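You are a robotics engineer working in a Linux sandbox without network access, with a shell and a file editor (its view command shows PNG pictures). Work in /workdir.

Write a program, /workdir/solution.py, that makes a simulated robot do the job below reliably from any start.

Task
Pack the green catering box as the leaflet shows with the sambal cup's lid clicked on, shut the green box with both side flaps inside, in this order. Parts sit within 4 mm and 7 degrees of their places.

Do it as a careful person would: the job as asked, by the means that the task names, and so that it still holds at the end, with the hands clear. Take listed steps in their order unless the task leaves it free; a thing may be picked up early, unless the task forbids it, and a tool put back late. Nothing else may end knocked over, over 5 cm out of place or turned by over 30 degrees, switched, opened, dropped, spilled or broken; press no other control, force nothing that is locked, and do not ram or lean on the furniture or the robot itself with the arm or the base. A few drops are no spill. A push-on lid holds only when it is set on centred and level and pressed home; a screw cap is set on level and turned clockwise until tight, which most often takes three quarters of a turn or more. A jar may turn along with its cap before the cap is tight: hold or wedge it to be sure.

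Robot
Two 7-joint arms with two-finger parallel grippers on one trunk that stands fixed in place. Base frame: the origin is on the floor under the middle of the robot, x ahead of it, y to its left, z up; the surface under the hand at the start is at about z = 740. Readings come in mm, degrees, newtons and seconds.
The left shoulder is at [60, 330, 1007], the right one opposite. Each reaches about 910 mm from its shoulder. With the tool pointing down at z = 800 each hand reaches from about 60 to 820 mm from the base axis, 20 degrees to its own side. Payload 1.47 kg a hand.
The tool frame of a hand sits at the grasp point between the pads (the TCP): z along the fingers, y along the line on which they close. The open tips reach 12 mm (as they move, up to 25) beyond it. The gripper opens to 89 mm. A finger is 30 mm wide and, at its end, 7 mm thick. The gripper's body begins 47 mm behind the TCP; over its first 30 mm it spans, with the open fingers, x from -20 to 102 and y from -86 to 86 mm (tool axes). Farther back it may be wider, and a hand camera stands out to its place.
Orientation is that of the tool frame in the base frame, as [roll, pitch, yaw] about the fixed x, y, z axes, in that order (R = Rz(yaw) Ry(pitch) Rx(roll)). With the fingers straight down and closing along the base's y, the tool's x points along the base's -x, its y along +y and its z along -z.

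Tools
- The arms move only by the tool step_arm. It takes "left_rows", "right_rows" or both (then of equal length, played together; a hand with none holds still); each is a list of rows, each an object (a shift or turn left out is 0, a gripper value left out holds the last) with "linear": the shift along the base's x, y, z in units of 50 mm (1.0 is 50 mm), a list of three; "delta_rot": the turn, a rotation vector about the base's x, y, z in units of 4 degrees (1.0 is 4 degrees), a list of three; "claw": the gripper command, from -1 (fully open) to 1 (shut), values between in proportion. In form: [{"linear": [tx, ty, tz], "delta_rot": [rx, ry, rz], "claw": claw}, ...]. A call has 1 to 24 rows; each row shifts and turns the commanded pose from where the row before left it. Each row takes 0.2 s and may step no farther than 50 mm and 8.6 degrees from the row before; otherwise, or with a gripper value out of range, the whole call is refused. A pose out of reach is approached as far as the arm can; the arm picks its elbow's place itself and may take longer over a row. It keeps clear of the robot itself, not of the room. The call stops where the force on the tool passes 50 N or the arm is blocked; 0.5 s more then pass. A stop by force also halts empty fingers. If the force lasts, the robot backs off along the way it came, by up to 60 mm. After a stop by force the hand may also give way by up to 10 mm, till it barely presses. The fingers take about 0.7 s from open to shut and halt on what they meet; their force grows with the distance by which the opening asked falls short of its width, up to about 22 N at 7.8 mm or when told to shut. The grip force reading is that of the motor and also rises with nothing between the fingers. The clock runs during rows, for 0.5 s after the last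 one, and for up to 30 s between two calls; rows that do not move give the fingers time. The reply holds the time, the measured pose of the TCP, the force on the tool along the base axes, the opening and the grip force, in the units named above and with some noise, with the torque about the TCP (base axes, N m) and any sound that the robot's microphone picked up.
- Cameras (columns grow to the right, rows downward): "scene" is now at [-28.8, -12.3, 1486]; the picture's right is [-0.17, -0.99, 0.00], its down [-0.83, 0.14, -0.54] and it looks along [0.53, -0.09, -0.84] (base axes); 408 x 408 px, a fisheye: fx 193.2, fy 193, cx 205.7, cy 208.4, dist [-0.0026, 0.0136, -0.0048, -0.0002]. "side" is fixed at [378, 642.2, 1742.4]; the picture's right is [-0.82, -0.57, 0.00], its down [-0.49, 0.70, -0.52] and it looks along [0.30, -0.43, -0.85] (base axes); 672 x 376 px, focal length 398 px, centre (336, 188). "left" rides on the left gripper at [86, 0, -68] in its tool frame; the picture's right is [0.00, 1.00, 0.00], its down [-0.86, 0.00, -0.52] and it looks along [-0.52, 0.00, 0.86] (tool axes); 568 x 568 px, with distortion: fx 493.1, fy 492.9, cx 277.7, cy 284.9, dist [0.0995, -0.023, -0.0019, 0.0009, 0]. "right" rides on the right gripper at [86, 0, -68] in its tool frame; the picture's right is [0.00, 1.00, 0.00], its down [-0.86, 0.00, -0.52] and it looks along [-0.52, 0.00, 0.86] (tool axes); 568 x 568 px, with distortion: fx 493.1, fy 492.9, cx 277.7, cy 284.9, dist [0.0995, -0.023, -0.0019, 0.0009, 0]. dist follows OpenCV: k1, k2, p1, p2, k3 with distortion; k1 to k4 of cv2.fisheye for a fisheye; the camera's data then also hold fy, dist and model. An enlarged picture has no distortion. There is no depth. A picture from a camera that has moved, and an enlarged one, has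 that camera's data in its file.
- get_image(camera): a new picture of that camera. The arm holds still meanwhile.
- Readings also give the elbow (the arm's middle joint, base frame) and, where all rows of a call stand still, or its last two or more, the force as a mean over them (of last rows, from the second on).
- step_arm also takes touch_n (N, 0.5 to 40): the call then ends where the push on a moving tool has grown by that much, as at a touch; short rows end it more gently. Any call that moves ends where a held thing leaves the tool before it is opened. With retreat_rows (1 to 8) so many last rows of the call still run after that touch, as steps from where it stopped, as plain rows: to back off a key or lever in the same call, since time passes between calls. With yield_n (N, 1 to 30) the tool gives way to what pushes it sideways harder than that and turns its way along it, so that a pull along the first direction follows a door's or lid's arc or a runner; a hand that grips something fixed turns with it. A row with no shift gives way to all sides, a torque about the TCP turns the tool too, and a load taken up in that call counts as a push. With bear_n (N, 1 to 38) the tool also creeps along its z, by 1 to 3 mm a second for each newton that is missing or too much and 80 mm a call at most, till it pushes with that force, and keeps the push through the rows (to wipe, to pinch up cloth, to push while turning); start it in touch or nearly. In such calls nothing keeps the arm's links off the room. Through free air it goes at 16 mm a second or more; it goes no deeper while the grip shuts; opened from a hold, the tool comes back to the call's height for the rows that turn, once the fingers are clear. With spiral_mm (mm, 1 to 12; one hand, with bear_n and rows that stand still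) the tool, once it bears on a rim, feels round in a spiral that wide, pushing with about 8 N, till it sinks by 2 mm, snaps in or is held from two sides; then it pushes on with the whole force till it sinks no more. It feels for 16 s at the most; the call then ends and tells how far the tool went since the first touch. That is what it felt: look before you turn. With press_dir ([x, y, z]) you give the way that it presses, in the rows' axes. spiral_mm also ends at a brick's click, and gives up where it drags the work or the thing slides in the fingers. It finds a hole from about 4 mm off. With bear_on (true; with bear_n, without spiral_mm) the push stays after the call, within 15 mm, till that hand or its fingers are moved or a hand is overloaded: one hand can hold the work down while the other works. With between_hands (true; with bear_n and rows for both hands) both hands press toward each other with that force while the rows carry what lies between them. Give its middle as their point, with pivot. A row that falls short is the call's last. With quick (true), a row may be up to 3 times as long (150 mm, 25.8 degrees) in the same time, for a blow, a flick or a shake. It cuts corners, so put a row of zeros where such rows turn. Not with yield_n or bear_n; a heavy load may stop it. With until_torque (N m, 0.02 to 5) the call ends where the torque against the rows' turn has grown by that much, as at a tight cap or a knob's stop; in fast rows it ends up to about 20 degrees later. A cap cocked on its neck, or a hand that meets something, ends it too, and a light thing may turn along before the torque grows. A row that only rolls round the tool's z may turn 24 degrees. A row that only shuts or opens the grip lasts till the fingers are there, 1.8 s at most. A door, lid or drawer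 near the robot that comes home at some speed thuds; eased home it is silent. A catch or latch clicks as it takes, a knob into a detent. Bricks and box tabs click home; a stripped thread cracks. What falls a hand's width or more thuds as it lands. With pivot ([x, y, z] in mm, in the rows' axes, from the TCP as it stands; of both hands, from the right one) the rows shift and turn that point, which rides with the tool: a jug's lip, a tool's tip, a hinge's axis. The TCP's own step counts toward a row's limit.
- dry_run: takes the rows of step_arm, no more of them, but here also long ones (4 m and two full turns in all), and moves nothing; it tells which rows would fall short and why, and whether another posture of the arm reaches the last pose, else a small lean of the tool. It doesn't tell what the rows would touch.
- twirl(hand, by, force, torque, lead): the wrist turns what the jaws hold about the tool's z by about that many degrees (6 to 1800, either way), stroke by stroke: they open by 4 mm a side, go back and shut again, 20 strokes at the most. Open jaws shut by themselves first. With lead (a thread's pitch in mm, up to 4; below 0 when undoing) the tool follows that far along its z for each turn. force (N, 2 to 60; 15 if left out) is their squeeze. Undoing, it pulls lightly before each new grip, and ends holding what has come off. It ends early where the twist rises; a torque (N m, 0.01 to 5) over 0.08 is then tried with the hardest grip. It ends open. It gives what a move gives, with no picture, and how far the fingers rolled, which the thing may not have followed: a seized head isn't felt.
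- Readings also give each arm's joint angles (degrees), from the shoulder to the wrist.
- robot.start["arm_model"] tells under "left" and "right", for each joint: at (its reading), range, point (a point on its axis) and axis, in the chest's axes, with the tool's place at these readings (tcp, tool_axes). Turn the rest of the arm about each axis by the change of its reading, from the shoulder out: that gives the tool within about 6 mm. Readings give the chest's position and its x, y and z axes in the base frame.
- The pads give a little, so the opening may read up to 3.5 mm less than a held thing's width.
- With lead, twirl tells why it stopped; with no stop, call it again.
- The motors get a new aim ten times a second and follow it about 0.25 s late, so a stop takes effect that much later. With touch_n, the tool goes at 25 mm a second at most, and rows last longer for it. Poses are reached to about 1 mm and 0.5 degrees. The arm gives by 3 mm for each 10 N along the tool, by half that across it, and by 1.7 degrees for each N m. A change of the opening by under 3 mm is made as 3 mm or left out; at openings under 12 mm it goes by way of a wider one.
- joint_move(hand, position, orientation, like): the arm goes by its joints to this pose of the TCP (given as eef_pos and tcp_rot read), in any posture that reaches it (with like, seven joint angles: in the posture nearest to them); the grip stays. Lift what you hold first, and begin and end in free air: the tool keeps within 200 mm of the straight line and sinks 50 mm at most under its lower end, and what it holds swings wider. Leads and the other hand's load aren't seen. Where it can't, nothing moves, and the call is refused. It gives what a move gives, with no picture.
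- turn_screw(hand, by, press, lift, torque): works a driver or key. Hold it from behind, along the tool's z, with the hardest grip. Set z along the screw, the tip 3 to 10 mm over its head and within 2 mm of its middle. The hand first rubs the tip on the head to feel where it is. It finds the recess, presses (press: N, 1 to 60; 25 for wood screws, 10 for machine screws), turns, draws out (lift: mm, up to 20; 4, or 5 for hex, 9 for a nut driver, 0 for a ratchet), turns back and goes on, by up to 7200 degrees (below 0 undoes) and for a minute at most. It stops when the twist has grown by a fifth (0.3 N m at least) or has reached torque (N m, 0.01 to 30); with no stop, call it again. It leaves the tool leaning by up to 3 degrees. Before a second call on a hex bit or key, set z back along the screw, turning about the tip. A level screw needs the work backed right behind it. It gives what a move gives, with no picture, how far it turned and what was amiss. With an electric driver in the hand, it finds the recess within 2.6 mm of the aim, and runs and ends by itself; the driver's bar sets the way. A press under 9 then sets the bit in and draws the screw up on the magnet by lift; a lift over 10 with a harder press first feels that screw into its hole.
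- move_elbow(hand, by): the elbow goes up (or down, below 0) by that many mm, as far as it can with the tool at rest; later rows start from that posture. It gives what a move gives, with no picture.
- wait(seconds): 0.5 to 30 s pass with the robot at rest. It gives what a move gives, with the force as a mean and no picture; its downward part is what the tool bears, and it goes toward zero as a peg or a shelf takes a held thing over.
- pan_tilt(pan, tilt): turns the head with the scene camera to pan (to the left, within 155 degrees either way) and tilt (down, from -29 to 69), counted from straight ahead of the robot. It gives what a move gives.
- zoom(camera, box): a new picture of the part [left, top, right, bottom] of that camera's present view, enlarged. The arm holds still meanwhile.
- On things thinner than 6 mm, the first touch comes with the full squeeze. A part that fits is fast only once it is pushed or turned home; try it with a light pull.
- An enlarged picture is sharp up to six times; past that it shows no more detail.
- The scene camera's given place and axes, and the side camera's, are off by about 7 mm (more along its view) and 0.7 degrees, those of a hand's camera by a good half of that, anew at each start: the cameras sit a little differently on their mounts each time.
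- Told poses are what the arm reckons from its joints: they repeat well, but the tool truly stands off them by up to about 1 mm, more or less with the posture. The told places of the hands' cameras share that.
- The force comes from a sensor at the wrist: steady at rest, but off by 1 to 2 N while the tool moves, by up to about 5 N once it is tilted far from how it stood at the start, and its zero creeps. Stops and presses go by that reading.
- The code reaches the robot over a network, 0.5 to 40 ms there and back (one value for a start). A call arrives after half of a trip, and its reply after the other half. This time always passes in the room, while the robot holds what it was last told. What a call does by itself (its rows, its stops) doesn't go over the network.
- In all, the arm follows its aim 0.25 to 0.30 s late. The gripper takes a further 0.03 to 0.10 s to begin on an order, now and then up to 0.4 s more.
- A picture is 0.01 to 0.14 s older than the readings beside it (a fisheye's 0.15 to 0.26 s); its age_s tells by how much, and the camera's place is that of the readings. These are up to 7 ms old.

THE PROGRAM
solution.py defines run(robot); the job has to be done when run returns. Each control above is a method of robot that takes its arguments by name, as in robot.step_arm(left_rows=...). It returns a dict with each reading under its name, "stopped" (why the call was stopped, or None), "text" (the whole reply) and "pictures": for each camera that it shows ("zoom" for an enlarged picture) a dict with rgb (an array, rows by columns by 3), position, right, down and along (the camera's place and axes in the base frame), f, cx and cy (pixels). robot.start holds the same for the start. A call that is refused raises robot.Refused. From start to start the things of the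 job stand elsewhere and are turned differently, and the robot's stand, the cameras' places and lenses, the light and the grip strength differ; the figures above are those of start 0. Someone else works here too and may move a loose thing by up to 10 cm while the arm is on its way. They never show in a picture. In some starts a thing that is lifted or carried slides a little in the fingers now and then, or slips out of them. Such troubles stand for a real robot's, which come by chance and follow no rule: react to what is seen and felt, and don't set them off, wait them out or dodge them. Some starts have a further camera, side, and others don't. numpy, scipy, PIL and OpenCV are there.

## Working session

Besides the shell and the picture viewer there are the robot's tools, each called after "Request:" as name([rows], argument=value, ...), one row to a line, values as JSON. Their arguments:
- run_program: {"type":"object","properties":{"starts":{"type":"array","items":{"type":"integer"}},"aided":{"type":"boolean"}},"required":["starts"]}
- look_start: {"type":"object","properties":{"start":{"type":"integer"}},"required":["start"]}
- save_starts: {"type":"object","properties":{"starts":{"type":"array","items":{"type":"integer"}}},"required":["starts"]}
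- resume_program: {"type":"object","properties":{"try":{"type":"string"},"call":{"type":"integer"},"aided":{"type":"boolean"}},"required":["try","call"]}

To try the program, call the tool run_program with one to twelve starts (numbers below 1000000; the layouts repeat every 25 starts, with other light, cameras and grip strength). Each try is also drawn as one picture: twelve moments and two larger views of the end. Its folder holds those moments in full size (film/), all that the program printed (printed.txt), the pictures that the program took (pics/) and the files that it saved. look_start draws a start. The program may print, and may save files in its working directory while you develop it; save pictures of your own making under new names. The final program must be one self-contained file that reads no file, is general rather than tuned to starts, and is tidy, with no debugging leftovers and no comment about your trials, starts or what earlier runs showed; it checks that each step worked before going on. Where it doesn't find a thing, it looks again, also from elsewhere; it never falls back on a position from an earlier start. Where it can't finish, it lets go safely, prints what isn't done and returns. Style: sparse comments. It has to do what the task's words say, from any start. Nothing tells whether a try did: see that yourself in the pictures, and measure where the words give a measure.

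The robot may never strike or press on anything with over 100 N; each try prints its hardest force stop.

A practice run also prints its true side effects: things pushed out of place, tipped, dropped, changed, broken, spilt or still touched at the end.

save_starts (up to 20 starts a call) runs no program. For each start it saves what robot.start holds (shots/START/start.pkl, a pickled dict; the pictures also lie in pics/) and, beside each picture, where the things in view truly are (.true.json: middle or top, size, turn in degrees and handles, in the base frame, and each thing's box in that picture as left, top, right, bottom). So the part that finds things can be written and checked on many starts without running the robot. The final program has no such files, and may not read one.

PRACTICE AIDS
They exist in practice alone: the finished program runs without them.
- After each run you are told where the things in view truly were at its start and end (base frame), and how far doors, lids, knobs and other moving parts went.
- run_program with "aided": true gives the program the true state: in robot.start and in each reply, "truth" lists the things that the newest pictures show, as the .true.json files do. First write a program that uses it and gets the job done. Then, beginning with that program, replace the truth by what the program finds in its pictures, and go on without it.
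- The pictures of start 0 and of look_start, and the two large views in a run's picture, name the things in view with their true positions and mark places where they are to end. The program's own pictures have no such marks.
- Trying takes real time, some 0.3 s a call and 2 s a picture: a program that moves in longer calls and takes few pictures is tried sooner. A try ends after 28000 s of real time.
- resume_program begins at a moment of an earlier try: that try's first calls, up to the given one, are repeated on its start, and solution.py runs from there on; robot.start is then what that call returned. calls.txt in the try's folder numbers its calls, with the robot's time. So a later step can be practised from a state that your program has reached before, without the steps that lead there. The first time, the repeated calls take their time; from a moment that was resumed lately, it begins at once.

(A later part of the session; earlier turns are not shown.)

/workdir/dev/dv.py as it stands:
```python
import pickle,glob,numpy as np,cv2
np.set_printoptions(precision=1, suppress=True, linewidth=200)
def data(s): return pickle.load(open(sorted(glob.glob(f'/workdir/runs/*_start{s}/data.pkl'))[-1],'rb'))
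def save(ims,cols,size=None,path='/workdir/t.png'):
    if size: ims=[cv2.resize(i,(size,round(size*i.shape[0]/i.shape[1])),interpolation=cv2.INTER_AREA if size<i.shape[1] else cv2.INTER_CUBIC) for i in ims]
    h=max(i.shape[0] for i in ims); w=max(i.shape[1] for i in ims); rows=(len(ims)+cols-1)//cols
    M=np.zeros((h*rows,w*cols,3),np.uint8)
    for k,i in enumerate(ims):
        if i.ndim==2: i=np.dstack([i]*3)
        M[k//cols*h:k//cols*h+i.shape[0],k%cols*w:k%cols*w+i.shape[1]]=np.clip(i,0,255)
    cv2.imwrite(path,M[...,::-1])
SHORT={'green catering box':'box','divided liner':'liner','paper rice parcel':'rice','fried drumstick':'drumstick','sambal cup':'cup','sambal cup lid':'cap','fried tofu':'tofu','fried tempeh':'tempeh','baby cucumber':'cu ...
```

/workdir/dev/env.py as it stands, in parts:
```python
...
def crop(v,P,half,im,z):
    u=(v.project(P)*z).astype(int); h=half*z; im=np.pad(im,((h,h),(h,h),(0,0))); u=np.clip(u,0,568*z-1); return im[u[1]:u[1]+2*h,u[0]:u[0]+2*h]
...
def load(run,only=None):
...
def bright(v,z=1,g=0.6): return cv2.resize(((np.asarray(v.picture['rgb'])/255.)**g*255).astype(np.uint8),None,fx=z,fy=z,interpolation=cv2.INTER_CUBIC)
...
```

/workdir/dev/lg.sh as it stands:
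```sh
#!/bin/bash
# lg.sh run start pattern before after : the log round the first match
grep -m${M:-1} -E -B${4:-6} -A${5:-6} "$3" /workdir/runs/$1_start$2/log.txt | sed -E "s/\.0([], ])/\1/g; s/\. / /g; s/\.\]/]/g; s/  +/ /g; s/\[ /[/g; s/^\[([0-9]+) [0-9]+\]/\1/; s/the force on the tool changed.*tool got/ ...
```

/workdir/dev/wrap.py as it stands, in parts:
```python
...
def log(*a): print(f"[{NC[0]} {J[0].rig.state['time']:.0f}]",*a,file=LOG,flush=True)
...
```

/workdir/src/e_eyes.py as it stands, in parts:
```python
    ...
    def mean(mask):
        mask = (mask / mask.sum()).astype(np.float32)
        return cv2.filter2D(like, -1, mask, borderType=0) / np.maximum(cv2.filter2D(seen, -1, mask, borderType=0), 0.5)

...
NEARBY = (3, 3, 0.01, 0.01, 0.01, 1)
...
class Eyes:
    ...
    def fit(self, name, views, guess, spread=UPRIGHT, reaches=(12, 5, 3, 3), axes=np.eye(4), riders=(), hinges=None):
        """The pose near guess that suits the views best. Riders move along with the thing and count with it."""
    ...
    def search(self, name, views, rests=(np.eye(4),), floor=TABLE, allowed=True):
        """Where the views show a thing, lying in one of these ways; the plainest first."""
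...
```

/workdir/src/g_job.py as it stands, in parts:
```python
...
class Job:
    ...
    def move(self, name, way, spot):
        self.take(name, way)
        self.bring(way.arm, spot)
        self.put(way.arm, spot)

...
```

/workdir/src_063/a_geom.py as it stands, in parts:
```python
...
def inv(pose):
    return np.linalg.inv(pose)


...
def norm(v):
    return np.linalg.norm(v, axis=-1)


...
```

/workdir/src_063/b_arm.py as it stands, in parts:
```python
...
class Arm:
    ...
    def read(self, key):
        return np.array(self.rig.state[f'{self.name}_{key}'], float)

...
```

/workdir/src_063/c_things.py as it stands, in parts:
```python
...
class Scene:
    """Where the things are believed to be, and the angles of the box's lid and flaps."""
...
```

```bash
cd /workdir; cat src/f_plan.py
```

```text
# ---------------------------------------------------------------- planning

SPARE = 4.0
UP = np.array([0, 0, 1.0])


def raised(pose, height):
    return shift(z=height) @ pose


def hover(pose, grasp, out=UP):
    """Where the tool carries a thing just before setting it down at pose."""
    return shift(*out * max(TABLE + HOVER - pose[2, 3], 25) / out[2]) @ pose @ grasp


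def route(arm, start, goal, body, obstacles, box=None, margin=10.0, spare=0.0):
    """Stops on a low, free way for the blocks that ride on the tool: straight, or round an end of the box."""
    def gap(pose):
        return clearance(carried(pose, body), obstacles, margin)

    def free(pose):
        return gap(pose) >= min(margin, first + 0.1 * apart(pose, start), last + 0.1 * apart(pose, goal))

    def passable(a, b):
        poses = arm.path([a, b], 20, 8)[:0:-1]
        return (all(free(poses[k]) for k in np.argsort(np.arange(len(poses)) % 5, kind='stable'))
                and arm.solve(poses, spare, obstacles)[1].all())

    first, last, detours, known = gap(start) - 2, max(gap(goal), 0) - 2, [], {}
    if box is not None:
        sideways = [*apply(inv(box), [start[:3, 3], goal[:3, 3]])[:, 1], -30, 190]
        detours = [apply(box, [(x, y, 0) for y in ys])[:, :2] for x in (-320, -250, -190, 190, 250, 320)
                   for count in (1, 2) for ys in itertools.permutations(sideways, count)]
    ways = [(0, None, np.zeros((0, 2)), ())]
    low, high = sorted((start[2, 3], goal[2, 3]))
    for height in {high, *(TABLE + h for h in (135, 180, 240, 300) if TABLE + h > low)}:
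        climb = 8 * (high - low + abs(height - high))
        ways.append((climb + apart(start, goal), height, np.zeros((0, 2)), ()))
        for points, shares in itertools.product(detours, ((0.4, 0.8), (0, 1), (0, 0), (1, 1))):
            length = norm(np.diff([start[:2, 3], *points, goal[:2, 3]], axis=0)).sum()
            ways.append((climb + length + 40 * len(points), height, points, shares[:len(points)]))
    for _, height, points, shares in sorted(ways, key=lambda way: way[0]):
        stops = [goal]
        if height:
            up, over = (raised(pose, height - pose[2, 3]) for pose in (start, goal))
            between = arm.glide(up, over, (0, *shares, 1))
            between[1:-1, :2, 3] = points
            stops = [q for p, q in zip([start, *between], [*between, goal]) if np.abs(p - q).max() > 0.01] or stops
        legs = {np.round(leg, 2).tobytes(): leg for leg in zip([start] + stops, stops)}
        for key in reversed(legs) if all(known.get(key, True) for key in legs) else ():
            known[key] = known.get(key) or passable(*legs[key])
            if not known[key]:
                break
        if all(map(known.get, legs)):
            return stops
    return None


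def can_swing(arm, goal, obstacles, margin=25.0):
    """Whether the empty hand stays in free air if the joints turn straight to their angles at goal."""
    poses, points, _ = arm.forward(np.linspace(arm.read('joint angles'), arm.solve(goal)[0][0], 25))
    room, way = arm.leeway(poses, points, obstacles), poses[:, :3, 3]
    direct = norm(way - np.linspace(way[0], way[-1], len(way))).max() < 170 and way[:, 2].min() > way[[0, -1], 2].min() - 35
    return direct and room.min() >= min(room[0], 0) - 1 and all(
        clearance(carried(pose, hand_blocks(arm.width)), obstacles, margin) >= margin for pose in poses[::-1])


def room_for_hand(pose, width, obstacles, out=UP):
    """The least gap that the hand leaves on its way down to pose."""
    return clearance(carried(pose, hand_blocks(width)), obstacles, 10, out * HOVER / out[2])


def shunned(scene, poses):
    """A cost for the tool's poses that have been tried in vain."""
    return sum(40 * ((norm((poses - pose)[..., :3, 3]) < 12) & (norm((poses - pose)[..., :3, 1:3]).sum(-1) < 0.3))
               for pose in scene.failed)


def strain(arm, poses, obstacles):
    """How awkward it is for an arm to come down to each pose; infinite where it cannot."""
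    flat = poses.reshape(-1, 4, 4)
    joints, free = arm.solve(np.vstack([flat, raised(flat, HOVER)]), SPARE, obstacles)
    cost = np.maximum(np.abs(joints[:, 6]) - 60, 0) / 6 + np.maximum(55 - joints[:, 3], 0)
    cost += np.maximum(30 - joints[:, 5], 0) + np.maximum(-arm.side * np.tile(flat[:, 1, 3], 2), 0) / 10
    return np.where(free, cost, np.inf).reshape(2, *poses.shape[:-2]).max(0)


Transfer = collections.namedtuple('Transfer', 'cost arm turn grasp grip out')


def transfers(arms, scene, name, goal, leeway=0.0, enough=4):
    """Ways to take a thing to goal in one go, the best first.

    The tool takes it at scene.at[name] @ turn @ grasp and leaves it at goal @ drop @ grasp."""
    grip, (poses, dislike) = GRIP[name], grasps(name)
    picks, places = scene.at[name] @ alike(name)[:, None] @ poses, goal @ grip.drop @ poses
    here = there = scene.obstacles(name)
    opening = grip.release + 3 if scene.inside(name) else grip.approach
    if name == 'box':
        here, there = here + carried(scene.at[name], lid_blocks(scene)), there + carried(goal, lid_blocks(scene))
    if name not in FOODS:
        here = here + scene.dishes
    options = []
    for arm in arms:
        other = carried(arm.other.rest, hand_blocks(OPEN))
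        cost = dislike + strain(arm, places, there)
        for k in np.nonzero(np.isfinite(cost))[0]:
            gap = room_for_hand(places[k], grip.release, there + other)
            cost[k] += np.inf if gap < -2 - leeway else 5 * max(3 - gap, 0)
        useful = np.nonzero(np.isfinite(cost))[0]
        if len(useful):
            total = cost[useful] + strain(arm, picks[:, useful], here) + shunned(scene, picks[:, useful])
            options += [(total[t, k], arm, t, useful[k], other) for t, k in zip(*np.nonzero(np.isfinite(total)))]
    found = []
    for cost, arm, t, k, other in sorted(options, key=lambda option: option[0]):
        if sum(way.cost <= cost for way in found) >= enough:
            break
        gap = room_for_hand(picks[t, k], opening, here + other)
        if gap > -leeway:
            found.append(Transfer(cost + 4 * max(8 - gap, 0), arm, alike(name)[t], poses[k], grip._replace(approach=opening), UP))
    return sorted(found, key=lambda way: way.cost)


def can_pick(arms, scene, name):
    """Whether a thing can be gripped in one of the usual ways."""
    picks, obstacles = (scene.at[name] @ alike(name)[:, None] @ grasps(name)[0]).reshape(-1, 4, 4), scene.obstacles(name)
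    opening = GRIP[name].release + 3 if scene.inside(name) else GRIP[name].approach
    reached = np.isfinite([strain(arm, picks, obstacles) for arm in arms]).any(0)
    return any(room_for_hand(pick, opening, obstacles + scene.dishes * (name not in FOODS)) > 0 for pick in picks[reached])


def carrying_route(scene, name, way, goal):
    body = hand_blocks(way.grip.width) + carried(inv(way.grasp), scene.shape(name))
    obstacles = scene.obstacles(name) + carried(way.arm.other.rest, hand_blocks(OPEN))
    start = hover(scene.at[name], way.turn @ way.grasp, way.out)
    return route(way.arm, start, hover(goal, way.grasp), body, obstacles, scene.at['box'], spare=SPARE / 2)


def best_transfer(arms, scene, name, goal, leeway=0.0):
    """The best transfer for which there is a free way, if any; one that keeps low is preferred."""
    found = []
    for way in transfers(arms, scene, name, goal, leeway)[:6]:
        if found and way.cost > min(found)[0]:
            break
        stops = carrying_route(scene, name, way, goal)
        if stops:
            found.append((way.cost + max(stop[2, 3] for stop in stops) - hover(goal, way.grasp)[2, 3], len(found), way))
    return min(found)[2] if found else None


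def way_out(scene, arm):
    """The shift over the table that a load needs before it can rise past the box's lid, if it needs one."""
    name, out = arm.load.name, arm.load.way.out
    if name == 'box' or scene.after(name, arm.load.origin).inside(name):
        return None
    box, others = carried(scene.at['box'], scene.shape('box')), scene.blocks()
    load, body = (carried(raised(arm.pose, 5), blocks) for blocks in (arm.burden, arm.burden + hand_blocks(arm.width)))
    if clearance(load, box, 10, out * HOVER / out[2]) > 3:
        return None
    for reach, heading in itertools.product(range(15, 121, 15), range(0, 360, 30)):
        aside = shift(*reach * rz(heading)[:3, 0])
        if (clearance(carried(aside, body), box, 10, out * HOVER / out[2]) > 6
                and clearance(body, others, 10, aside[:3, 3]) >= min(clearance(body, others, 10), 3) - 1
                and np.isfinite(strain(arm, aside @ arm.pose, others))):
            return aside
    return None


def odd_grasps(name, pose):
    """Ways to grip a thing across any of its sides, however it lies: (dislike, the tool's pose, grip)."""
    points, usual = np.vstack(FORMS[name]), grasps(name)[0][0, :3, 1]
    centre = apply(pose, (-20, 0, 14.3)) if name == 'drumstick' else middle(name, pose)
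    height = centre[2] - apply(pose, points)[:, 2].min()
    sides = [(rz if name in ROUND else rx)(angle)[:3, 1] for angle in range(0, 180, 15)]
    if name not in (*ROUND, 'drumstick'):
        sides = np.eye(3)
    for side, sign in itertools.product(sides, (1, -1)):
        across, wider = sign * pose[:3, :3] @ side, np.ptp(points @ side) - np.ptp(points @ usual)
        grip = Grip(*np.minimum(np.array(GRIP[name][:4]) + wider, OPEN), np.eye(4))
        roll = np.degrees(np.arcsin(np.clip(across[2], -1, 1)))
        if grip.width < 78 and abs(roll) < 40:
            for lean, depth in itertools.product((-38, -30, -20, 0, 20, 32, 44, 53, 62), {min(height - 2, d) for d in (2, 7, 14)}):
                tool = pinch(centre, bearing(across) - 90, lean, grip.width, depth, roll)
                yield abs(lean) / 3 + abs(roll) + 2 * (min(height - 2, 10) - min(depth, 10)), tool, grip


@functools.cache
def attitudes():
    ways = np.array(list(itertools.product(range(-58, 65, 2), range(-35, 36, 5))))
    return np.array([rx(roll) @ downward(0, lean) for lean, roll in ways]), np.abs(ways) @ (0.3, 1)


def footing(name, grasp, grip, rest):
    """The cost of letting a thing go so that it comes to lie as rest says, and its pose then, above the origin."""
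    (turns, dislike), unit_block = attitudes(), corners((-1, 1), (-1, 1), (-1, 1))
    hand = np.vstack([apply(pose, unit_block * half) for width in (grip.width, grip.release) for pose, half in hand_blocks(width)])
    ups, thing = turns[:, 2, :3], apply(inv(grasp), np.vstack(FORMS[name]))
    tilt = np.degrees(np.arccos(np.clip(ups @ (grasp if name in ROUND else rest @ grasp)[2, :3], -1, 1)))
    tilt = np.abs(tilt - tilt_of(rest) * (name in ROUND)) / (STEADY[name] if tilt_of(rest) < 1 else 8)
    fall = np.maximum((thing @ ups.T).min(0) - (hand @ ups.T).min(0) + 3, 0)
    cost = np.where((tilt < 1) & (fall < 9), 60 * tilt ** 2 + 1.5 * fall + dislike, np.inf)
    pose = turns[cost.argmin()] @ inv(grasp)
    return cost.min(), laid(name, shift(*-middle(name, pose)) @ pose, TABLE + fall[cost.argmin()])


def odd_transfers(arms, scene, name, rest):
    """Ways to take up a thing that lies awkwardly, the best first, each with the pose for letting it go."""
    pose, found = scene.at[name], []
    ways = [(dislike, tool, grip, *footing(name, inv(pose) @ tool, grip, rest)) for dislike, tool, grip in odd_grasps(name, pose)]
    ways = [(dislike + cost, tool, grip, release) for dislike, tool, grip, cost, release in ways if np.isfinite(cost)]
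    for arm in arms if ways else ():
        tools = np.array([way[1] for way in ways])
        obstacles = scene.obstacles(name) + carried(arm.other.rest, hand_blocks(OPEN))
        for (cost, tool, grip, release), more in zip(ways, strain(arm, tools, obstacles) + shunned(scene, tools)):
            for out, opening in itertools.product((UP, -tool[:3, 2]), (grip.approach, grip.release + 4)) if np.isfinite(more) else ():
                gap, above = room_for_hand(tool, opening, obstacles, out), hover(pose, inv(pose) @ tool, out)
                if gap > 0.5 and room_for_hand(above, opening, obstacles) > min(gap + 2, 5) and arm.solve(above, SPARE, obstacles)[1][0]:
                    more += 3 * (8 - min(gap, 8)) + grip.approach - opening + 30 * (room_for_hand(tool, opening, scene.dishes, out) < 0)
                    found.append((Transfer(cost + more, arm, np.eye(4), inv(pose) @ tool, grip._replace(approach=opening), out), release))
                    break
    return sorted(found, key=lambda pair: pair[0].cost)


def landings(scene, name, way, release):
    """Free places at which the tool can let go of a thing, the best first."""
    obstacles = scene.obstacles(name) + scene.dishes + carried(way.arm.other.rest, hand_blocks(OPEN))
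    places = [spot[:2, 3] for spot in side_spots(scene, name) if abs(yaw_of(spot)) < 1]
    poses = np.array([shift(*place) @ rz(yaw) @ release for place in places for yaw in range(0, 360, 30)])
    costs = strain(way.arm, poses @ way.grasp, obstacles) + np.arange(len(poses)) // 12 * 2
    for k in np.argsort(costs)[:60]:
        if np.isfinite(costs[k]) and room_for_hand(poses[k] @ way.grasp, way.grip.approach, obstacles) > 1:
            yield poses[k]


def rescue_plan(arms, scene, name, detour=True):
    """A transfer and a spot by which a thing gets upright onto the free table, or else lies better for that."""
    sides = [rest for lying in LYING.get(name, []) if tilt_of(lying) < 100 for rest in (lying, inv(lying))]
    for rest in [np.eye(4)] + sides * detour:
        for way, release in odd_transfers(arms, scene, name, rest)[:6]:
            for spot in itertools.islice(landings(scene, name, way, release), 6):
                if carrying_route(scene, name, way, spot) and (
                        tilt_of(rest) < 1 or rescue_plan(arms, scene.after(name, laid(name, spot, TABLE)), name, False)):
                    return way, spot
    return None


def handover(arms, scene, name):
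    """How an upturned cap goes from hand to hand: the first transfer, the poses it passes, the second transfer, and a spot."""
    def own_side(way, release):
        return next(landings(scene.after(name, shift(450, 250 * way.arm.side, TABLE)), name, way, release), None)

    obstacles, grip = scene.obstacles(name), GRIP[name]
    for first, release in odd_transfers(arms, scene, name, ry(180))[:24:3]:
        taker, heading, stage = first.arm.other, bearing(first.grasp[:3, 1]), own_side(first, release)
        seconds = [Transfer(0, taker, np.eye(4), pinch((0, 0, 1.5), heading + turn, 0, grip.width), grip, UP) for turn in (0, 180)]
        meetings = np.array([shift(x, 0, TABLE + 320) @ rz(yaw) @ rx(-90 * taker.side) @ rz(roll)
                             for x in (400, 480) for yaw in (-25, 0, 25) for roll in range(0, 360, 15)])
        costs = np.array([sum(strain(way.arm, meetings @ way.grasp, obstacles) + 100 * (meetings @ way.grasp)[:, 2, 1] ** 4
                              for way in (first, second)) for second in seconds])
        k, m = np.unravel_index(costs.argmin(), costs.shape)
        spot = own_side(seconds[k], shift(z=TABLE))
        if (np.isfinite(costs[k, m]) and stage is not None and spot is not None and carrying_route(scene, name, first, stage)
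                and carrying_route(scene.after(name, stage), name, first._replace(out=UP), meetings[m])):
            return first, (stage, meetings[m]), seconds[k], spot
    return None


def righting(arms, scene, name):
    upturned = name == 'cap' and tilt_of(scene.at[name]) > 120
    return name in STEADY and (handover if upturned else rescue_plan)(arms, scene, name)


def finger_rest(arms, scene, name):
    """The best arm, and its pose, for laying the shut fingers on top of a thing in the box."""
    base = shift(*scene.at[name][:2, 3], scene.target(name)[2, 3]) @ rz(yaw_of(scene.at['liner']))
    top = (-17, 0, 30) if name == 'drumstick' else (0, 0, SIZE[name][2] - 0.5)
    ways = [(heading, roll) for heading in (0, 180) for roll in (0, 10 if heading == 0 else -10)]
    poses = np.array([base @ pinch(top, heading, 0, 0, roll=roll) for heading, roll in ways])
    others = scene.obstacles(name)
    cost = [2 * abs(roll) + 10 * max(3 - room_for_hand(pose, 0, others), 0) for pose, (_, roll) in zip(poses, ways)]
    costs = np.array([cost + strain(arm, poses, others) for arm in arms])
    best, k = np.unravel_index(costs.argmin(), costs.shape)
    return (arms[best], poses[k]) if costs.min() < 100 else None


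def lid_blocks(scene):
    return [scene.shape('box')[k] for k in (1, 4, 5, 8, 9)]


def can_fork(arms, box, lid, spare=0.0):
    """Whether both hands can get at the flaps and turn them in."""
    stages = [(lid, 0, 34, 35, 0, 45), (lid, 0, 3.5, 20), (lid, FOLDED, 3.5, 20)]
    return all(arm.solve([box @ fork(-arm.side, *stage) for stage in stages], spare)[1].all() for arm in arms)


def can_shut(arms, box):
    return can_fork(arms, box, LID_AT_REST + 4, SPARE) and all(
        arm.solve([box @ fork(-arm.side, 85, FOLDED), box @ fork(-arm.side, 85, FOLDED, 14, 85)], SPARE)[1].all()
        and arm.solve(box @ fork(-arm.side, HALF_SHUT, FOLDED, 14, 80))[0][0, 3] < 167 for arm in arms)


def box_room(pose, lid):
    back = apply(lid_frame(lid), (0, -LID[1], 0))[1] + 5
    return [block((-108, 108), (-72, 72), (0, 57), pose), block((-150, 150), (72, back), (0, 195), pose)]


def box_spots(arms, scene):
    """Poses for the box in which both arms can shut it, the best first, each with the things that are in its way."""
    loose = {name: carried(scene.at[name], solid(name)) for name in ('liner', 'cup', 'cap') if not scene.inside(name)}
    others, spots = scene.blocks('box', *loose, *scene.contents()) + scene.dishes, []
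    grid = itertools.product(range(370, 540, 32), range(-140, 141, 35), range(-120, -59, 15))
    for pose in [scene.at['box']] + [shift(x, y, TABLE) @ rz(yaw) for x, y, yaw in grid]:
        x, y, turn = pose[0, 3], pose[1, 3], abs(wrap(yaw_of(pose) + 90))
        room = box_room(pose, scene.hinges[0])
        gaps = {name: clearance(room, blocks, 55) for name, blocks in loose.items()}
        in_way = [name for name in gaps if gaps[name] < 15]
        gap = min([clearance(room, others, 55)] + [gaps[name] for name in gaps if name not in in_way])
        if gap > 8 and turn < 35:
            cost = turn + 0.3 * abs(y) + 0.2 * abs(x - 450) + max(400 - x, 0) - gap + 80 * len(in_way)
            spots.append((cost - 25 * (pose is scene.at['box']), pose, in_way))
    return (spot[1:] for spot in sorted(spots, key=lambda spot: spot[0]) if can_shut(arms, spot[1]))


def drag_plan(arms, scene, wanted):
    """A pinch of the box's wall, above what it holds, and a spot to draw the box to where the scene is as wanted."""
    box, grip, (poses, dislike) = scene.at['box'], GRIP['box']._replace(approach=14), grasps('box')
    poses, shape = raised(poses, 6), scene.shape('box')
    obstacles, others = scene.obstacles('box') + carried(box, lid_blocks(scene)), scene.blocks('box', *scene.contents()) + scene.dishes
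    dislike = dislike + [np.inf if room_for_hand(box @ pose, grip.approach, obstacles) < 1 else 0 for pose in poses]
    for spot, in_way in itertools.islice(box_spots(arms, scene), 40):
        costs = np.array([dislike + strain(arm, box @ poses, obstacles) + strain(arm, spot @ poses, others) for arm in arms])
        gaps = [clearance(carried(shift(*s * (spot - box)[:3, 3]) @ box @ spin(s * turn_between(box, spot)), shape), others, 10)
                for s in np.linspace(0, 1, 12)]
        if not in_way and np.isfinite(costs.min()) and min(gaps) > min(gaps[0], 6) - 1 and wanted(scene.after('box', spot)):
            best, k = np.unravel_index(costs.argmin(), costs.shape)
            return Transfer(costs.min(), arms[best], np.eye(4), poses[k], grip, UP), spot
    return None


def side_spots(scene, name, reserved=()):
    """Free places on the table to set a thing down and take it anew, the nearest first."""
    others, spots = scene.blocks(name) + scene.dishes + list(reserved), []
    for x, y, yaw in itertools.product(range(360, 730, 60), range(-420, 421, 60), range(0, 360, 45)):
        pose = shift(x, y, TABLE) @ rz(yaw)
        gap = clearance(carried(pose, solid(name)[:1]), others, 60)
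        if gap > 25:
            spots.append((norm(pose[:2, 3] - scene.at[name][:2, 3]) - 4 * gap + abs(wrap(yaw - yaw_of(scene.at[name]))), pose))
    return [pose for _, pose in sorted(spots, key=lambda spot: spot[0])]


def hard_things(arms, scene, box):
    """How many things could not go straight into the box, if it stood at that pose."""
    future, count = scene.after('box', box), 0
    for name in ORDER:
        goal = future.target(name)
        count += not transfers(arms, future, name, goal, enough=1)
        future.at[name] = goal
    return count
```

```bash
cd /workdir; dev/lg.sh 065 128 "SLIP drumstick" 14 3; awk '($1>=120 && $1<=137)' runs/065_start128/trace.txt | sed -E 's/\[-?[0-9]+, -?[0-9]+, -?[0-9]+, -?[0-9]+, -?[0-9]+, -?[0-9]+, -?[0-9]+\]//g'| cut -c1-150; cat > /tmp/d.py <<'E'
import glob,re,collections,numpy as np
D=collections.defaultdict(list)
for f in sorted(glob.glob('runs/05[3-7]_*/log.txt')+glob.glob('runs/06[2-5]_*/log.txt')):
    L=open(f).read().split('\n')
    for a,b in zip(L,L[1:]):
        m=re.search(r'held (\d+) err \[(.*?)\].* tilt (\d+) ([\d.]+) ([\d.]+) J3',a); k=re.search(r'fit (rice|drumstick|tofu|tempeh|cucumber) \[(\d+)\] ([\d.]+)',b)
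        if m and k and m[1]==k[2]:
            e=np.linalg.norm(np.array(m[2].split(),float)); D[k[1],e<12].append((float(k[3]),float(m[5]),f[5:17],m[1]))
for k,v in sorted(D.items()):
    v.sort(); print(k,len(v),[x[:2] for x in (v[:6] if k[1] else v[::-1][:8])], 'force min/max',min(x[1] for x in v),max(x[1] for x in v), v[0][2:] if k[1] else '')
E
python3 /tmp/d.py
```

```text
114 fit box [38] 0.84 moved 1.1 err [0.3 0.3 -0.5] -0.5 [106.3 0.3 1.1]
114 fit liner [37, 38] 0.72 moved 0.3 err [1.1 -0.5 0 ] 0.1 
114 ALL line[-0 0 -0.5]-1
114 RESULT line[-0 0 -0.5]-1 believed [0.3 0.6] l[45,-10,2,141,-38,29,66] r[-7,-18,1,103,13,96,85]
114 pack drumstick
114 take drumstick
117 fit drumstick [39] 0.90 moved 2.1 err [1.2 2.1 0 ] -0.6 
120 fit drumstick [40] 0.60 moved 1.4 err [1.3 0.7 0 ] -0 
126 fit drumstick [41] 0.38 moved 0.8 err [0.7 1.2 0 ] -1 
127 grip 36.5 38.5 5.6
128 took left 0/-19 cost 71 width 38.5 force 5.9
128 bring left
130 held 42 err [1.7 -1.1 -0 ] -7 tilt 1 38.5 6.2 J3 0.0
130 fit drumstick [42] 0.19 moved 2.9 err [2.2 -1.7 2.8] -6 
133 SLIP drumstick ['pack', 'bring'] from [696.5 250.6 744 ] at [696.7 252.5 810 ] lies [698, 254, 826] -91 tilt 1 [809, 843] box [465 -3.3]
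133 TROUBLE in bring the drumstick slipped out of the fingers
121 pack/take step_ 3 1.3s l [691.5 273.1 825.3]  w60.3 g0.1 F[-0.1  0.3 -0.1]
122 pack/take step_ 7 2.7s l [692.5 272.2 780.6]  w60.3 g0.0 F[0.2 1.4 2.2]
123 pack/take step_ 3 1.2s l [692.  272.3 780.1]  w60.7 g0.7 F[-0.6  0.8  3.6]
124 pack/take step_ 3 1.1s l [691.6 272.4 780.2]  w60.7 g0.7 F[-1.7  0.5  4.5]
125 pack/take step_ 3 1.2s l [691.8 272.6 780. ]  w60.7 g1.0 F[-2.   0.7  4.6]
127 pack/take step_ 1 1.8s l [692.4 272.2 780.3]  w38.5 g5.6 F[-1.4  0.3  4.7]
128 pack/take wait 0 1.0s
129 pack/bring step_ 6 1.7s l [692.5 274.  846.3]  w38.5 g6.2 F[ 0.   0.2 -0.5]
131 pack/bring wait 0 1.6s
134 recover step_ 3 1.3s l [692.7 273.3 857.4]  w38.5 g6.1 F[-0.1  0.2 -0.6]
135 recover/hunt joint 0 4.0s l [ 536.   200.5 1026.5]  w38.5 g6.1 F[-0.3  0.9 -0.7]
136 recover/hunt step_ 1 1.6s l [ 536.1  199.6 1026.5]  w88.8 g0.0 F[-0.2  0.5  0.2]
('cucumber', np.False_) 22 [(0.29, 0.1), (0.28, 0.1), (0.28, 0.0), (0.24, 0.1), (0.24, 0.0), (0.23, 0.1), (0.22, 0.1), (0.21, 0.0)] force min/max 0.0 0.1 
('cucumber', np.True_) 212 [(0.33, 3.0), (0.33, 3.5), (0.34, 3.4), (0.41, 4.5), (0.49, 4.9), (0.6, 3.0)] force min/max 1.8 6.7 ('053_start64/', '96')
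('drumstick', np.False_) 4 [(0.54, 3.3), (0.1, 0.0), (0.07, 0.1), (0.06, 0.2)] force min/max 0.0 3.3 
('drumstick', np.True_) 214 [(0.19, 6.2), (0.31, 4.8), (0.33, 4.8), (0.36, 3.8), (0.39, 5.7), (0.42, 3.8)] force min/max 2.4 7.8 ('065_start128', '42')
('rice', np.False_) 4 [(0.14, 0.0), (0.13, 0.1), (0.08, 0.0), (0.07, 0.0)] force min/max 0.0 0.1 
('rice', np.True_) 186 [(0.35, 7.7), (0.36, 7.6), (0.42, 6.2), (0.43, 6.0), (0.47, 4.9), (0.48, 5.8)] force min/max 3.7 7.7 ('065_start110', '55')
('tempeh', np.False_) 2 [(0.06, 0.0), (0.04, 0.0)] force min/max 0.0 0.0 
('tempeh', np.True_) 176 [(0.41, 5.4), (0.42, 3.5), (0.47, 3.4), (0.47, 5.9), (0.49, 3.5), (0.56, 4.9)] force min/max 2.7 9.0 ('053_start64/', '86')
('tofu', np.False_) 5 [(0.07, 0.1), (0.07, 0.1), (0.06, 0.2), (0.06, 0.0), (0.04, 0.1)] force min/max 0.0 0.2 
('tofu', np.True_) 182 [(0.34, 1.3), (0.36, 1.8), (0.42, 1.4), (0.42, 2.4), (0.46, 1.2), (0.46, 1.7)] force min/max 0.3 2.8 ('065_start122', '117')
```

```bash
cd /workdir
cp -r src src_065; cat src/d_sight.py
```

```text
# ---------------------------------------------------------------- what the things look like

# Ranges of log(red/green), log(green/blue) and log(green), all counted from the table's grey.
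RED = [(0.5, 2.0), (-0.1, 0.35), (-2.2, 0.3)]
GLARING_RED = [(0.2, 0.5), (-0.08, 0.1), (-0.3, 0.7)]
DARK = [(-0.3, 0.3), (-0.3, 0.3), (-5, -0.75)]
TONES = {'fingers': [DARK], 'liner': [DARK], 'cap': [RED, GLARING_RED], 'cup': [RED, GLARING_RED],
         'box': [[(0.035, 0.17), (0.085, 0.32), (-1.3, 0.7)], [(-0.9, -0.15), (0.05, 0.5), (-2.2, 0.1)]],
         'rice': [[(0.015, 0.07), (0.03, 0.10), (-1.1, 0.65)]],
         'plastic': [[(0.008, 0.035), (0.005, 0.045), (-0.9, 0.9)]],
         'drumstick': [[(0.33, 0.6), (0.42, 1.0), (-1.6, 0.2)]],
         'tofu': [[(0.17, 0.31), (0.6, 1.2), (-1.2, 0.5)]],
         'tempeh': [[(0.27, 0.5), (0.2, 0.58), (-1.9, -0.1)]],
         'cucumber': [[(-0.5, -0.14), (0.3, 0.95), (-1.6, 0.4)]]}
PALE = ('rice', 'plastic')


def corners(xs, ys, zs):
    return np.array(list(itertools.product(xs, ys, zs)), float)


def ring(radius, height, count=40):
    angle = np.linspace(0, 2 * np.pi, count, endpoint=False)
    return np.c_[radius * np.cos(angle), radius * np.sin(angle), np.full(count, height)]


def pillow(half, powers):
    """A superellipsoid."""
    grid = np.stack(np.meshgrid(*[np.linspace(-1, 1, 9)] * 3), -1).reshape(-1, 3)
    rays = grid[np.abs(grid).max(1) == 1]
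    lo, hi = np.zeros(len(rays)), np.ones(len(rays))
    for _ in range(20):
        scale = (lo + hi) / 2
        inside = (np.abs(rays * scale[:, None]) ** np.asarray(powers)).sum(1) < 1
        lo, hi = np.where(inside, scale, lo), np.where(inside, hi, scale)
    return rays * lo[:, None] * half + (0, 0, half[2])


def drumstick(sections):
    rings = [ring(1, 0, 20)[:, [2, 0, 1]] * (0, wide, high) + (x, 0, z) for x, z, wide, high in sections]
    return [np.vstack(rings[a:b + 1]) for a, b in ((0, 5), (5, 6), (6, 7), (7, 8), (8, 11))]


SECTIONS = [(-48.7, 15.3, 2.7, 2.8), (-46, 15.2, 10, 8), (-40, 15, 16, 12), (-31, 14.7, 19.2, 14.4),
            (-20, 14.3, 20.8, 15.9), (-5, 13.8, 17.3, 13.4), (10, 12.5, 11.8, 10.8), (22, 11.1, 8.6, 7.7),
            (32, 9.9, 8.4, 8.3), (40, 9, 11.4, 10.1), (46, 8.2, 9.4, 8.3), (48.2, 7.9, 3, 3)]
BASE = ring(17.5, 0)
FORMS = {'liner': [corners((-87.7, 87.7), (-59.8, 59.8), (0, 25.5))],
         'rice': [pillow((26.7, 36.9, 20.4), (4.6, 4.3, 4.7))],
         'tofu': [pillow((13.1, 27.5, 14.2), (7.1, 7.4, 5.6))],
         'tempeh': [pillow((10.2, 27.7, 16.1), (7.9, 8.8, 7.5))],
         'cucumber': [pillow((27, 12.5, 12.5), (3, 3, 3))],
         'drumstick': drumstick(SECTIONS),
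         'cup': [np.vstack([BASE, ring(20, 30)])],
         'cap': [np.vstack([ring(22.2, 0), ring(22.4, 9), ring(21.4, 10)])]}
SAMBAL = [ring(18.1, 30), ring(18.3, 21)]
HOLLOW = [ring(20.3, 0), ring(20.3, 8.5)]


def laid(name, pose, floor):
    """The pose, raised or lowered until the thing rests on floor."""
    points = np.vstack(FORMS[name])
    return shift(z=floor + points[:, 2].min() - apply(pose, points)[:, 2].min()) @ pose


def box_form(angle, *folds):
    parts = [np.vstack([corners((-RIM[0], RIM[0]), (-RIM[1], RIM[1]), RIM[2:]),
                        corners((-FOOT[0], FOOT[0]), (-FOOT[1], FOOT[1]), (0,))]),
             apply(lid_frame(angle), corners((-LID[0], LID[0]), (-LID[1], 0), (0,)))]
    for side, fold in zip((-1, 1), folds):
        flap = apply(flap_frame(side, angle, fold), [(side * u, -s, 0) for u, s in FLAP])
        parts += [flap[[0, 1, 4, 5]], flap[1:5]]
    return parts


def wall_form(eye):
    """The faces of the liner's dividers, and the inner ones of its sides, that are turned to the eye."""
    faces = []
    for a, b, top in WALLS:
        normal = unit(np.subtract(b, a))[::-1] * (-1, 1)
        ahead = (eye[:2] - a) @ normal
        if (abs(ahead) if (a, b) in DIVIDERS else ahead) > 0.15 * eye[2]:
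            faces.append(np.array([(*(end + np.sign(ahead) * normal), z) for end in (a, b) for z in (4.2, top)]))
    return faces


def pad_form(width):
    y, z = width / 2, tip(width)
    return [part for s in (1, -1) for part in (
        corners((-15, 15), (s * (y + 1.7), s * (y + 8)), (z - 45, z - 0.8)),
        corners((-13.9, 13.9), (s * y, s * (y + 2)), (z - 45, z - 1.4)))]


# ---------------------------------------------------------------- pictures

def camera_pose(picture):
    pose = shift(*picture['position'])
    pose[:3, :3] = np.array([picture['right'], picture['down'], picture['along']]).T
    return pose


def likeness(tone, rgb):
    """How well colours, white balanced, agree with a tone."""
    r, g, b = np.moveaxis(np.log(np.maximum(rgb, 0) + 0.03), -1, 0)
    found = np.stack([r - g, g - b, g], -1)
    best = 0
    for lo, hi in np.transpose(TONES[tone], (0, 2, 1)):
        miss = np.maximum(np.maximum(lo - found, found - hi), 0) / np.minimum(0.2 * (hi - lo), (0.15, 0.15, 0.2))
        best = np.maximum(best, np.exp(-(miss ** 2).sum(-1)))
    return best


def contrast(a, b):
    """The difference between colours, with more weight on hue than on brightness."""
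    return norm((a - b) @ np.array([[0.33, 2, 0], [0.34, -2, 2], [0.33, 0, -2]], np.float32))


class View:
    def __init__(self, arm, picture):
        self.arm, self.tool, self.width, self.load, self.picture = arm, arm.pose, arm.width, arm.load, picture
        self.near = carried(arm.other.pose, hand_blocks(arm.other.width) + arm.other.burden)
        self.raw = cv2.GaussianBlur(np.asarray(picture['rgb'], np.float32), (0, 0), 0.8)

    @property
    def camera(self):
        return self.tool @ self.arm.mount

    def project(self, points, camera=None):
        local = apply(inv(self.camera if camera is None else camera), points)
        x, y = np.moveaxis(np.clip(local[..., :2] / np.maximum(local[..., 2:], 1), -1.2, 1.2), -1, 0)
        p = self.picture
        k1, k2, p1, p2, k3 = p.get('dist', np.zeros(5))
        r = x * x + y * y
        gain = 1 + r * (k1 + r * (k2 + r * k3))
        return np.stack([p['cx'] + p['f'] * (x * gain + 2 * p1 * x * y + p2 * (r + 2 * x * x)),
                         p['cy'] + p.get('fy', p['f']) * (y * gain + 2 * p2 * x * y + p1 * (r + 2 * y * y))], -1)

    def framed(self, pixels, border=4):
        return ((pixels > border) & (pixels < np.array(self.raw.shape[1::-1]) - 1 - border)).all(-1)

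    def colour(self, pixels):
        flat = pixels.reshape(len(pixels), -1, 2).astype(np.float32)
        found = cv2.remap(self.raw, flat, None, cv2.INTER_LINEAR, borderMode=cv2.BORDER_REPLICATE)
        return found.reshape(*pixels.shape[:-1], 3) / self.arm.grey

    def fingers(self):
        return [(middle, half + 1.5) for middle, half in carried(self.tool, finger_blocks(self.width))]

    def outline(self, parts, spacing, camera=None, common=False):
        """Spots round convex parts, or round what they have in common: each between two points, with its normal."""
        local = apply(inv(self.camera if camera is None else camera), np.vstack(parts))
        flat = self.picture['f'] * local[:, :2] / np.maximum(local[:, 2:], 15)
        spots, fences = [], []
        for first, part in zip(np.cumsum([0] + [len(p) for p in parts]), parts):
            a = first + cv2.convexHull(flat[first:first + len(part)].astype(np.float32), returnPoints=False).ravel()
            b = np.roll(a, -1)
            length = norm(flat[b] - flat[a]) + 1e-9
            normal = unit(flat[b] - flat[a])[:, ::-1] * (1, -1)
            along = np.arange(spacing / 2, length.sum(), spacing)
            edge = np.searchsorted(np.cumsum(length), along)
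            share = 1 - (np.cumsum(length)[edge] - along) / length[edge]
            edge_on = cv2.contourArea(flat[a].astype(np.float32)) < length.sum()
            spots.append(np.c_[a[edge], b[edge], share, normal[edge]][:0 if edge_on else None])
            fences.append((normal, (normal * flat[a]).sum(1)))
        spots = np.vstack(spots)
        a, b, share, normal = spots[:, 0].astype(int), spots[:, 1].astype(int), spots[:, 2:3], spots[:, 3:]
        probe = flat[a] + share * (flat[b] - flat[a]) + (-0.5 if common else 1.5) * normal
        outside = np.array([(probe @ n.T > offset).any(1) for n, offset in fences])
        free = ~outside.any(0) if common else outside.all(0)
        depth = np.maximum(local[:, 2:], 15)
        share = share * depth[a] / (share * depth[a] + (1 - share) * depth[b])
        return a[free], b[free], share[free], normal[free]

    def edges(self, tone, pixels, normals, reach):
        """At each pixel along the normals: how sure it is that the thing ends there, and where exactly."""
        steps = np.arange(-reach - 5, reach + 5.5)
        line = pixels[:, None] + steps[:, None] * normals[:, None]
        aside = 1.2 * normals[:, None, ::-1] * (1, -1)
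        rgb = sum(self.colour(line + k * aside) for k in (-1, 0, 1)) / 3
        if tone == 'walls':  # darker than the level faces above and below them
            light = np.log(rgb.mean(-1) + 0.05)
            slope, faint = np.maximum(light[:, 2:] - light[:, :-2], 0), 0.08
            fitting = likeness('liner', rgb[:, 2:-8]) * likeness('liner', rgb[:, 7:-3] / 2)
        else:
            slope, like = contrast(rgb[:, 2:], rgb[:, :-2]), likeness(tone, rgb)
            faint, fitting = 0.012 + 0.03 * rgb[:, 5:-5, 1], like[:, 2:-8] * (1 - 0.75 * like[:, 8:-2] * (tone not in PALE))
        here, before, after = slope[:, 4:-4], slope[:, 3:-5], slope[:, 5:-3]
        sharp = np.maximum(here - (slope[:, :-8] + slope[:, 8:]) / 2, here / 5) * ((here >= before) & (here > after))
        sure = sharp / (sharp + faint) * (0.12 + fitting)
        return sure, steps[5:-5] + np.clip((after - before) / (4 * here - 2 * before - 2 * after + 1e-9), -1, 1)


def best_guess(slope, profiles, pull, reach):
    """Of many trial steps, the one that brings most of the outline onto edges."""
    blurred = cv2.GaussianBlur(np.pad(profiles, ((0, 0), (4, 4))), (0, 1), reach / 10 + 0.5)
    spread = np.linalg.cholesky(np.linalg.inv(slope.T @ slope / len(slope) / (0.45 * reach) ** 2 + pull))
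    dice, step = np.random.default_rng(0), np.zeros(len(pull))
    for scale in (1, 0.35):
        trials = np.vstack([step, step + scale * dice.normal(size=(600, len(step))) @ spread.T])
        column = np.clip(np.rint(trials @ slope.T) + reach + 4, 0, 2 * reach + 8).astype(int)
        step = trials[blurred[np.arange(len(slope)), column].sum(1).argmax()]
    return step


def adjust(terms, start, spread, reaches):
    """Finds the values for which outlines lie on the pictures' edges.

    Each term is (view, tone, covering blocks, model), where model(values) gives the camera's pose and the parts.
    Returns the values, how well the outlines agree with the edges (0 to 1), and the most that a view shows of one."""
    values, pull = np.array(start, float), np.diag(1 / np.square(spread))
    for reach in reaches:
        found, shown = [], 0.0
        for view, tone, cover, model in terms:
            camera, parts = model(values)
            if not parts:
                continue
            a, b, share, normals = view.outline(parts, 5, camera, common=tone == 'cup')

            def spots(form):
                points = np.vstack(form)
                return points[a] + share * (points[b] - points[a])

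            pixels = view.project(spots(parts), camera)
            seen = view.framed(pixels) & ~hidden(cover, spots(parts), camera[:3, 3])
            if seen.any():
                shown = max(shown, seen.mean())
                a, b, share, normals, pixels = a[seen], b[seen], share[seen], normals[seen], pixels[seen]
                varied = [model(values + 0.02 * step) for step in np.eye(len(values))]
                slope = np.array([((view.project(spots(p), c) - pixels) * normals).sum(1) / 0.02 for c, p in varied])
                found.append((slope.T, *view.edges(tone, pixels, normals, reach)))
        if not found:
            return values, 0.0, 0.0
        slope, profiles, places = (np.vstack(part) for part in zip(*found))
        step = best_guess(slope, profiles, pull, reach) if reach > 5 else np.zeros(len(values))
        width = max(3, 0.4 * reach)
        best = (profiles * np.exp(-0.7 * ((places - (slope @ step)[:, None]) / width) ** 2)).argmax(1)
        miss, sure = places[np.arange(len(best)), best], profiles[np.arange(len(best)), best]
        for scale in np.geomspace(width, width / 3, 5):
            weight = 2.7 * sure / (1 + ((miss - slope @ step) / scale) ** 2) ** 2 / width ** 2
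            step = np.linalg.solve((slope.T * weight) @ slope + pull, slope.T @ (weight * miss) - pull @ (values - start))
        values += step
    agreement = np.minimum(sure / 0.5, 1) * np.exp(-((miss - slope @ step) / 2.5) ** 2)
    return values, agreement.sum() / max(len(miss), 25), shown


def nudged(pose, values):
    """A pose shifted along and turned about its own axes."""
    return pose @ shift(*values[:3]) @ spin(values[3:6])
```

```bash
cd /workdir; export OMP_NUM_THREADS=1 OPENBLAS_NUM_THREADS=1; cat > dev/i1.py <<'E'
exec(open('/workdir/dev/env.py').read())
# liner fit variants on recorded inspections
import pickle,glob
R={}
for run in sys.argv[1:]:
    d=pickle.load(open(glob.glob(f'/workdir/runs/*{run}/shots.pkl')[-1],'rb'))['shots']
    pairs=[(i,i+1) for i in range(len(d)-1) if d[i]['ctx'][-1:]==['inspect']==d[i+1]['ctx'][-1:] and d[i+1]['call']-d[i]['call']<6 and len(d[i]['packed'])>1]
    del d
    rig,V=load(run,sum(pairs,()))
    for p in pairs:
        vs=[V[i] for i in p]; s=vs[-1].s; sc=Scene(); sc.at=dict(s['at']); sc.hinges=s['hinges']; eyes=Eyes(rig,sc); at=sc.at
        for v in vs: v.arm.mount=v.s['mount']
        sc.move('box',eyes.fit('box',vs,at['box']).pose)
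        for v in vs: v.tool=at['box']@inv(eyes.fit('box',[v],at['box'],NEARBY).pose)@v.tool
        T=inv(vs[-1].T['box'])@vs[-1].T['liner']; out=[]
        for k,re in enumerate([(12,5,3,3),(5,3,3),(5,5,3,3),(8,5,3,3)]):
            f=eyes.fit('liner',vs,at['liner'],NEARBY,re); e=(inv(at['box'])@f.pose-T)[:2,3]; out.append(norm(e)); R.setdefault(re,[]).append(norm(e))
        e0=norm((inv(at['box'])@at['liner']-T)[:2,3]); R.setdefault('prior',[]).append(e0)
        if max(out+[e0])>2: print(run,p,len(s['packed']),'prior %.1f'%e0,np.array(out))
for k,v in R.items(): print(k,len(v),'%.2f %.1f'%(np.mean(v),np.max(v)))
E
timeout 500 python3 dev/i1.py 065_start117 065_start123 065_start121 062_start101 065_start129
```

```text
065_start117 (130, 131) 8 prior 0.4 [5.9 0.2 0.2 0.2]
065_start117 (132, 133) 8 prior 5.9 [5.9 5.9 5.9 5.9]
065_start117 (134, 135) 8 prior 5.9 [6. 6. 6. 6.]
065_start117 (136, 137) 8 prior 6.0 [6. 6. 6. 6.]
065_start123 (37, 38) 2 prior 3.5 [0.7 0.7 0.7 0.7]
065_start121 (37, 38) 2 prior 3.0 [0.8 2.9 2.9 0.8]
062_start101 (158, 159) 7 prior 5.5 [1.  1.6 1.  1. ]
062_start101 (176, 177) 8 prior 1.3 [2. 2. 2. 2.]
065_start129 (55, 56) 2 prior 3.3 [0.9 0.9 0.9 0.9]
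(12, 5, 3, 3) 73 1.00 6.0
(5, 3, 3) 73 0.96 6.0
(5, 5, 3, 3) 73 0.95 6.0
(8, 5, 3, 3) 73 0.93 6.0
prior 73 1.12 6.0
```

```bash
cd /workdir; export OMP_NUM_THREADS=1 OPENBLAS_NUM_THREADS=1; grep -E "LOCATE drumstick" runs/0[4-6]*/log.txt | sed -E 's/runs.//; s/.log.txt:\[[0-9 ]*\] *LOCATE drumstick//' | cut -c1-110 | grep -v 065_start128 | head -40; cat > /tmp/v.py <<'E'
exec(open('/workdir/dev/env.py').read())
rig,V=load('065_start128',[39,46,47,48,49]); ims=[]
for i in (39,46,47,48,49):
    v=V[i]; ims.append(crop(v,np.array(v.s['truth']['drumstick']['centre']),110,bright(v,1),1))
cv2.imwrite('/workdir/t.png',np.hstack(ims)[...,::-1]); print(V[46].s['truth']['drumstick'])
E
timeout 200 python3 /tmp/v.py
```

```text
042_start21 [51, 52, 53, 54] 0.96 tilt 0 true 0 err [ 0.7 -1.1  0. ] in False
042_start23 [43, 44, 45] 0.98 tilt 0 true 0 err [ 0.1 -2.1 -0. ] in False
044_start23 [37, 38, 39] 0.96 tilt 0 true 167 err [-0.1 -1.5  8. ] in False
044_start24 [43, 44, 45, 46] 0.98 tilt 0 true 0 err [ 0.7 -0.7  0. ] in False
044_start24 [57, 58, 59, 60] 0.97 tilt 0 true 0 err [ 0.4 -0.6  0. ] in False
048_start38 [45, 46, 47, 48] 0.93 tilt 0 true 0 err [-0.1 -0.2  0. ] in False
062_start109 [37, 38, 39, 40] 0.72 tilt 47 true 74 err [ 0.8 -0.4  0.8] in False
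062_start109 [52, 53, 54, 55] 0.90 tilt 0 true 0 err [ 0.1 -0.3  0. ] in False
062_start109 [63, 64, 65, 66] 0.90 tilt 0 true 0 err [ 0.1 -0.4 -0. ] in False
063_start112 [36, 37, 38, 39] 0.95 tilt 0 true 0 err [ 0.2 -0.1 -0. ] in False
063_start117 [111, 112, 113, 114] 0.92 tilt 0 true 0 err [-0.3 -0.9 -0. ] in False
{'name': 'fried drumstick', 'centre': [647.0, 109.0, 752.0], 'size': [98.0, 42.0, 32.0], 'yaw': 15.0, 'tilt': 145, 'foot_top_z': [718.0, 787.0]}
```

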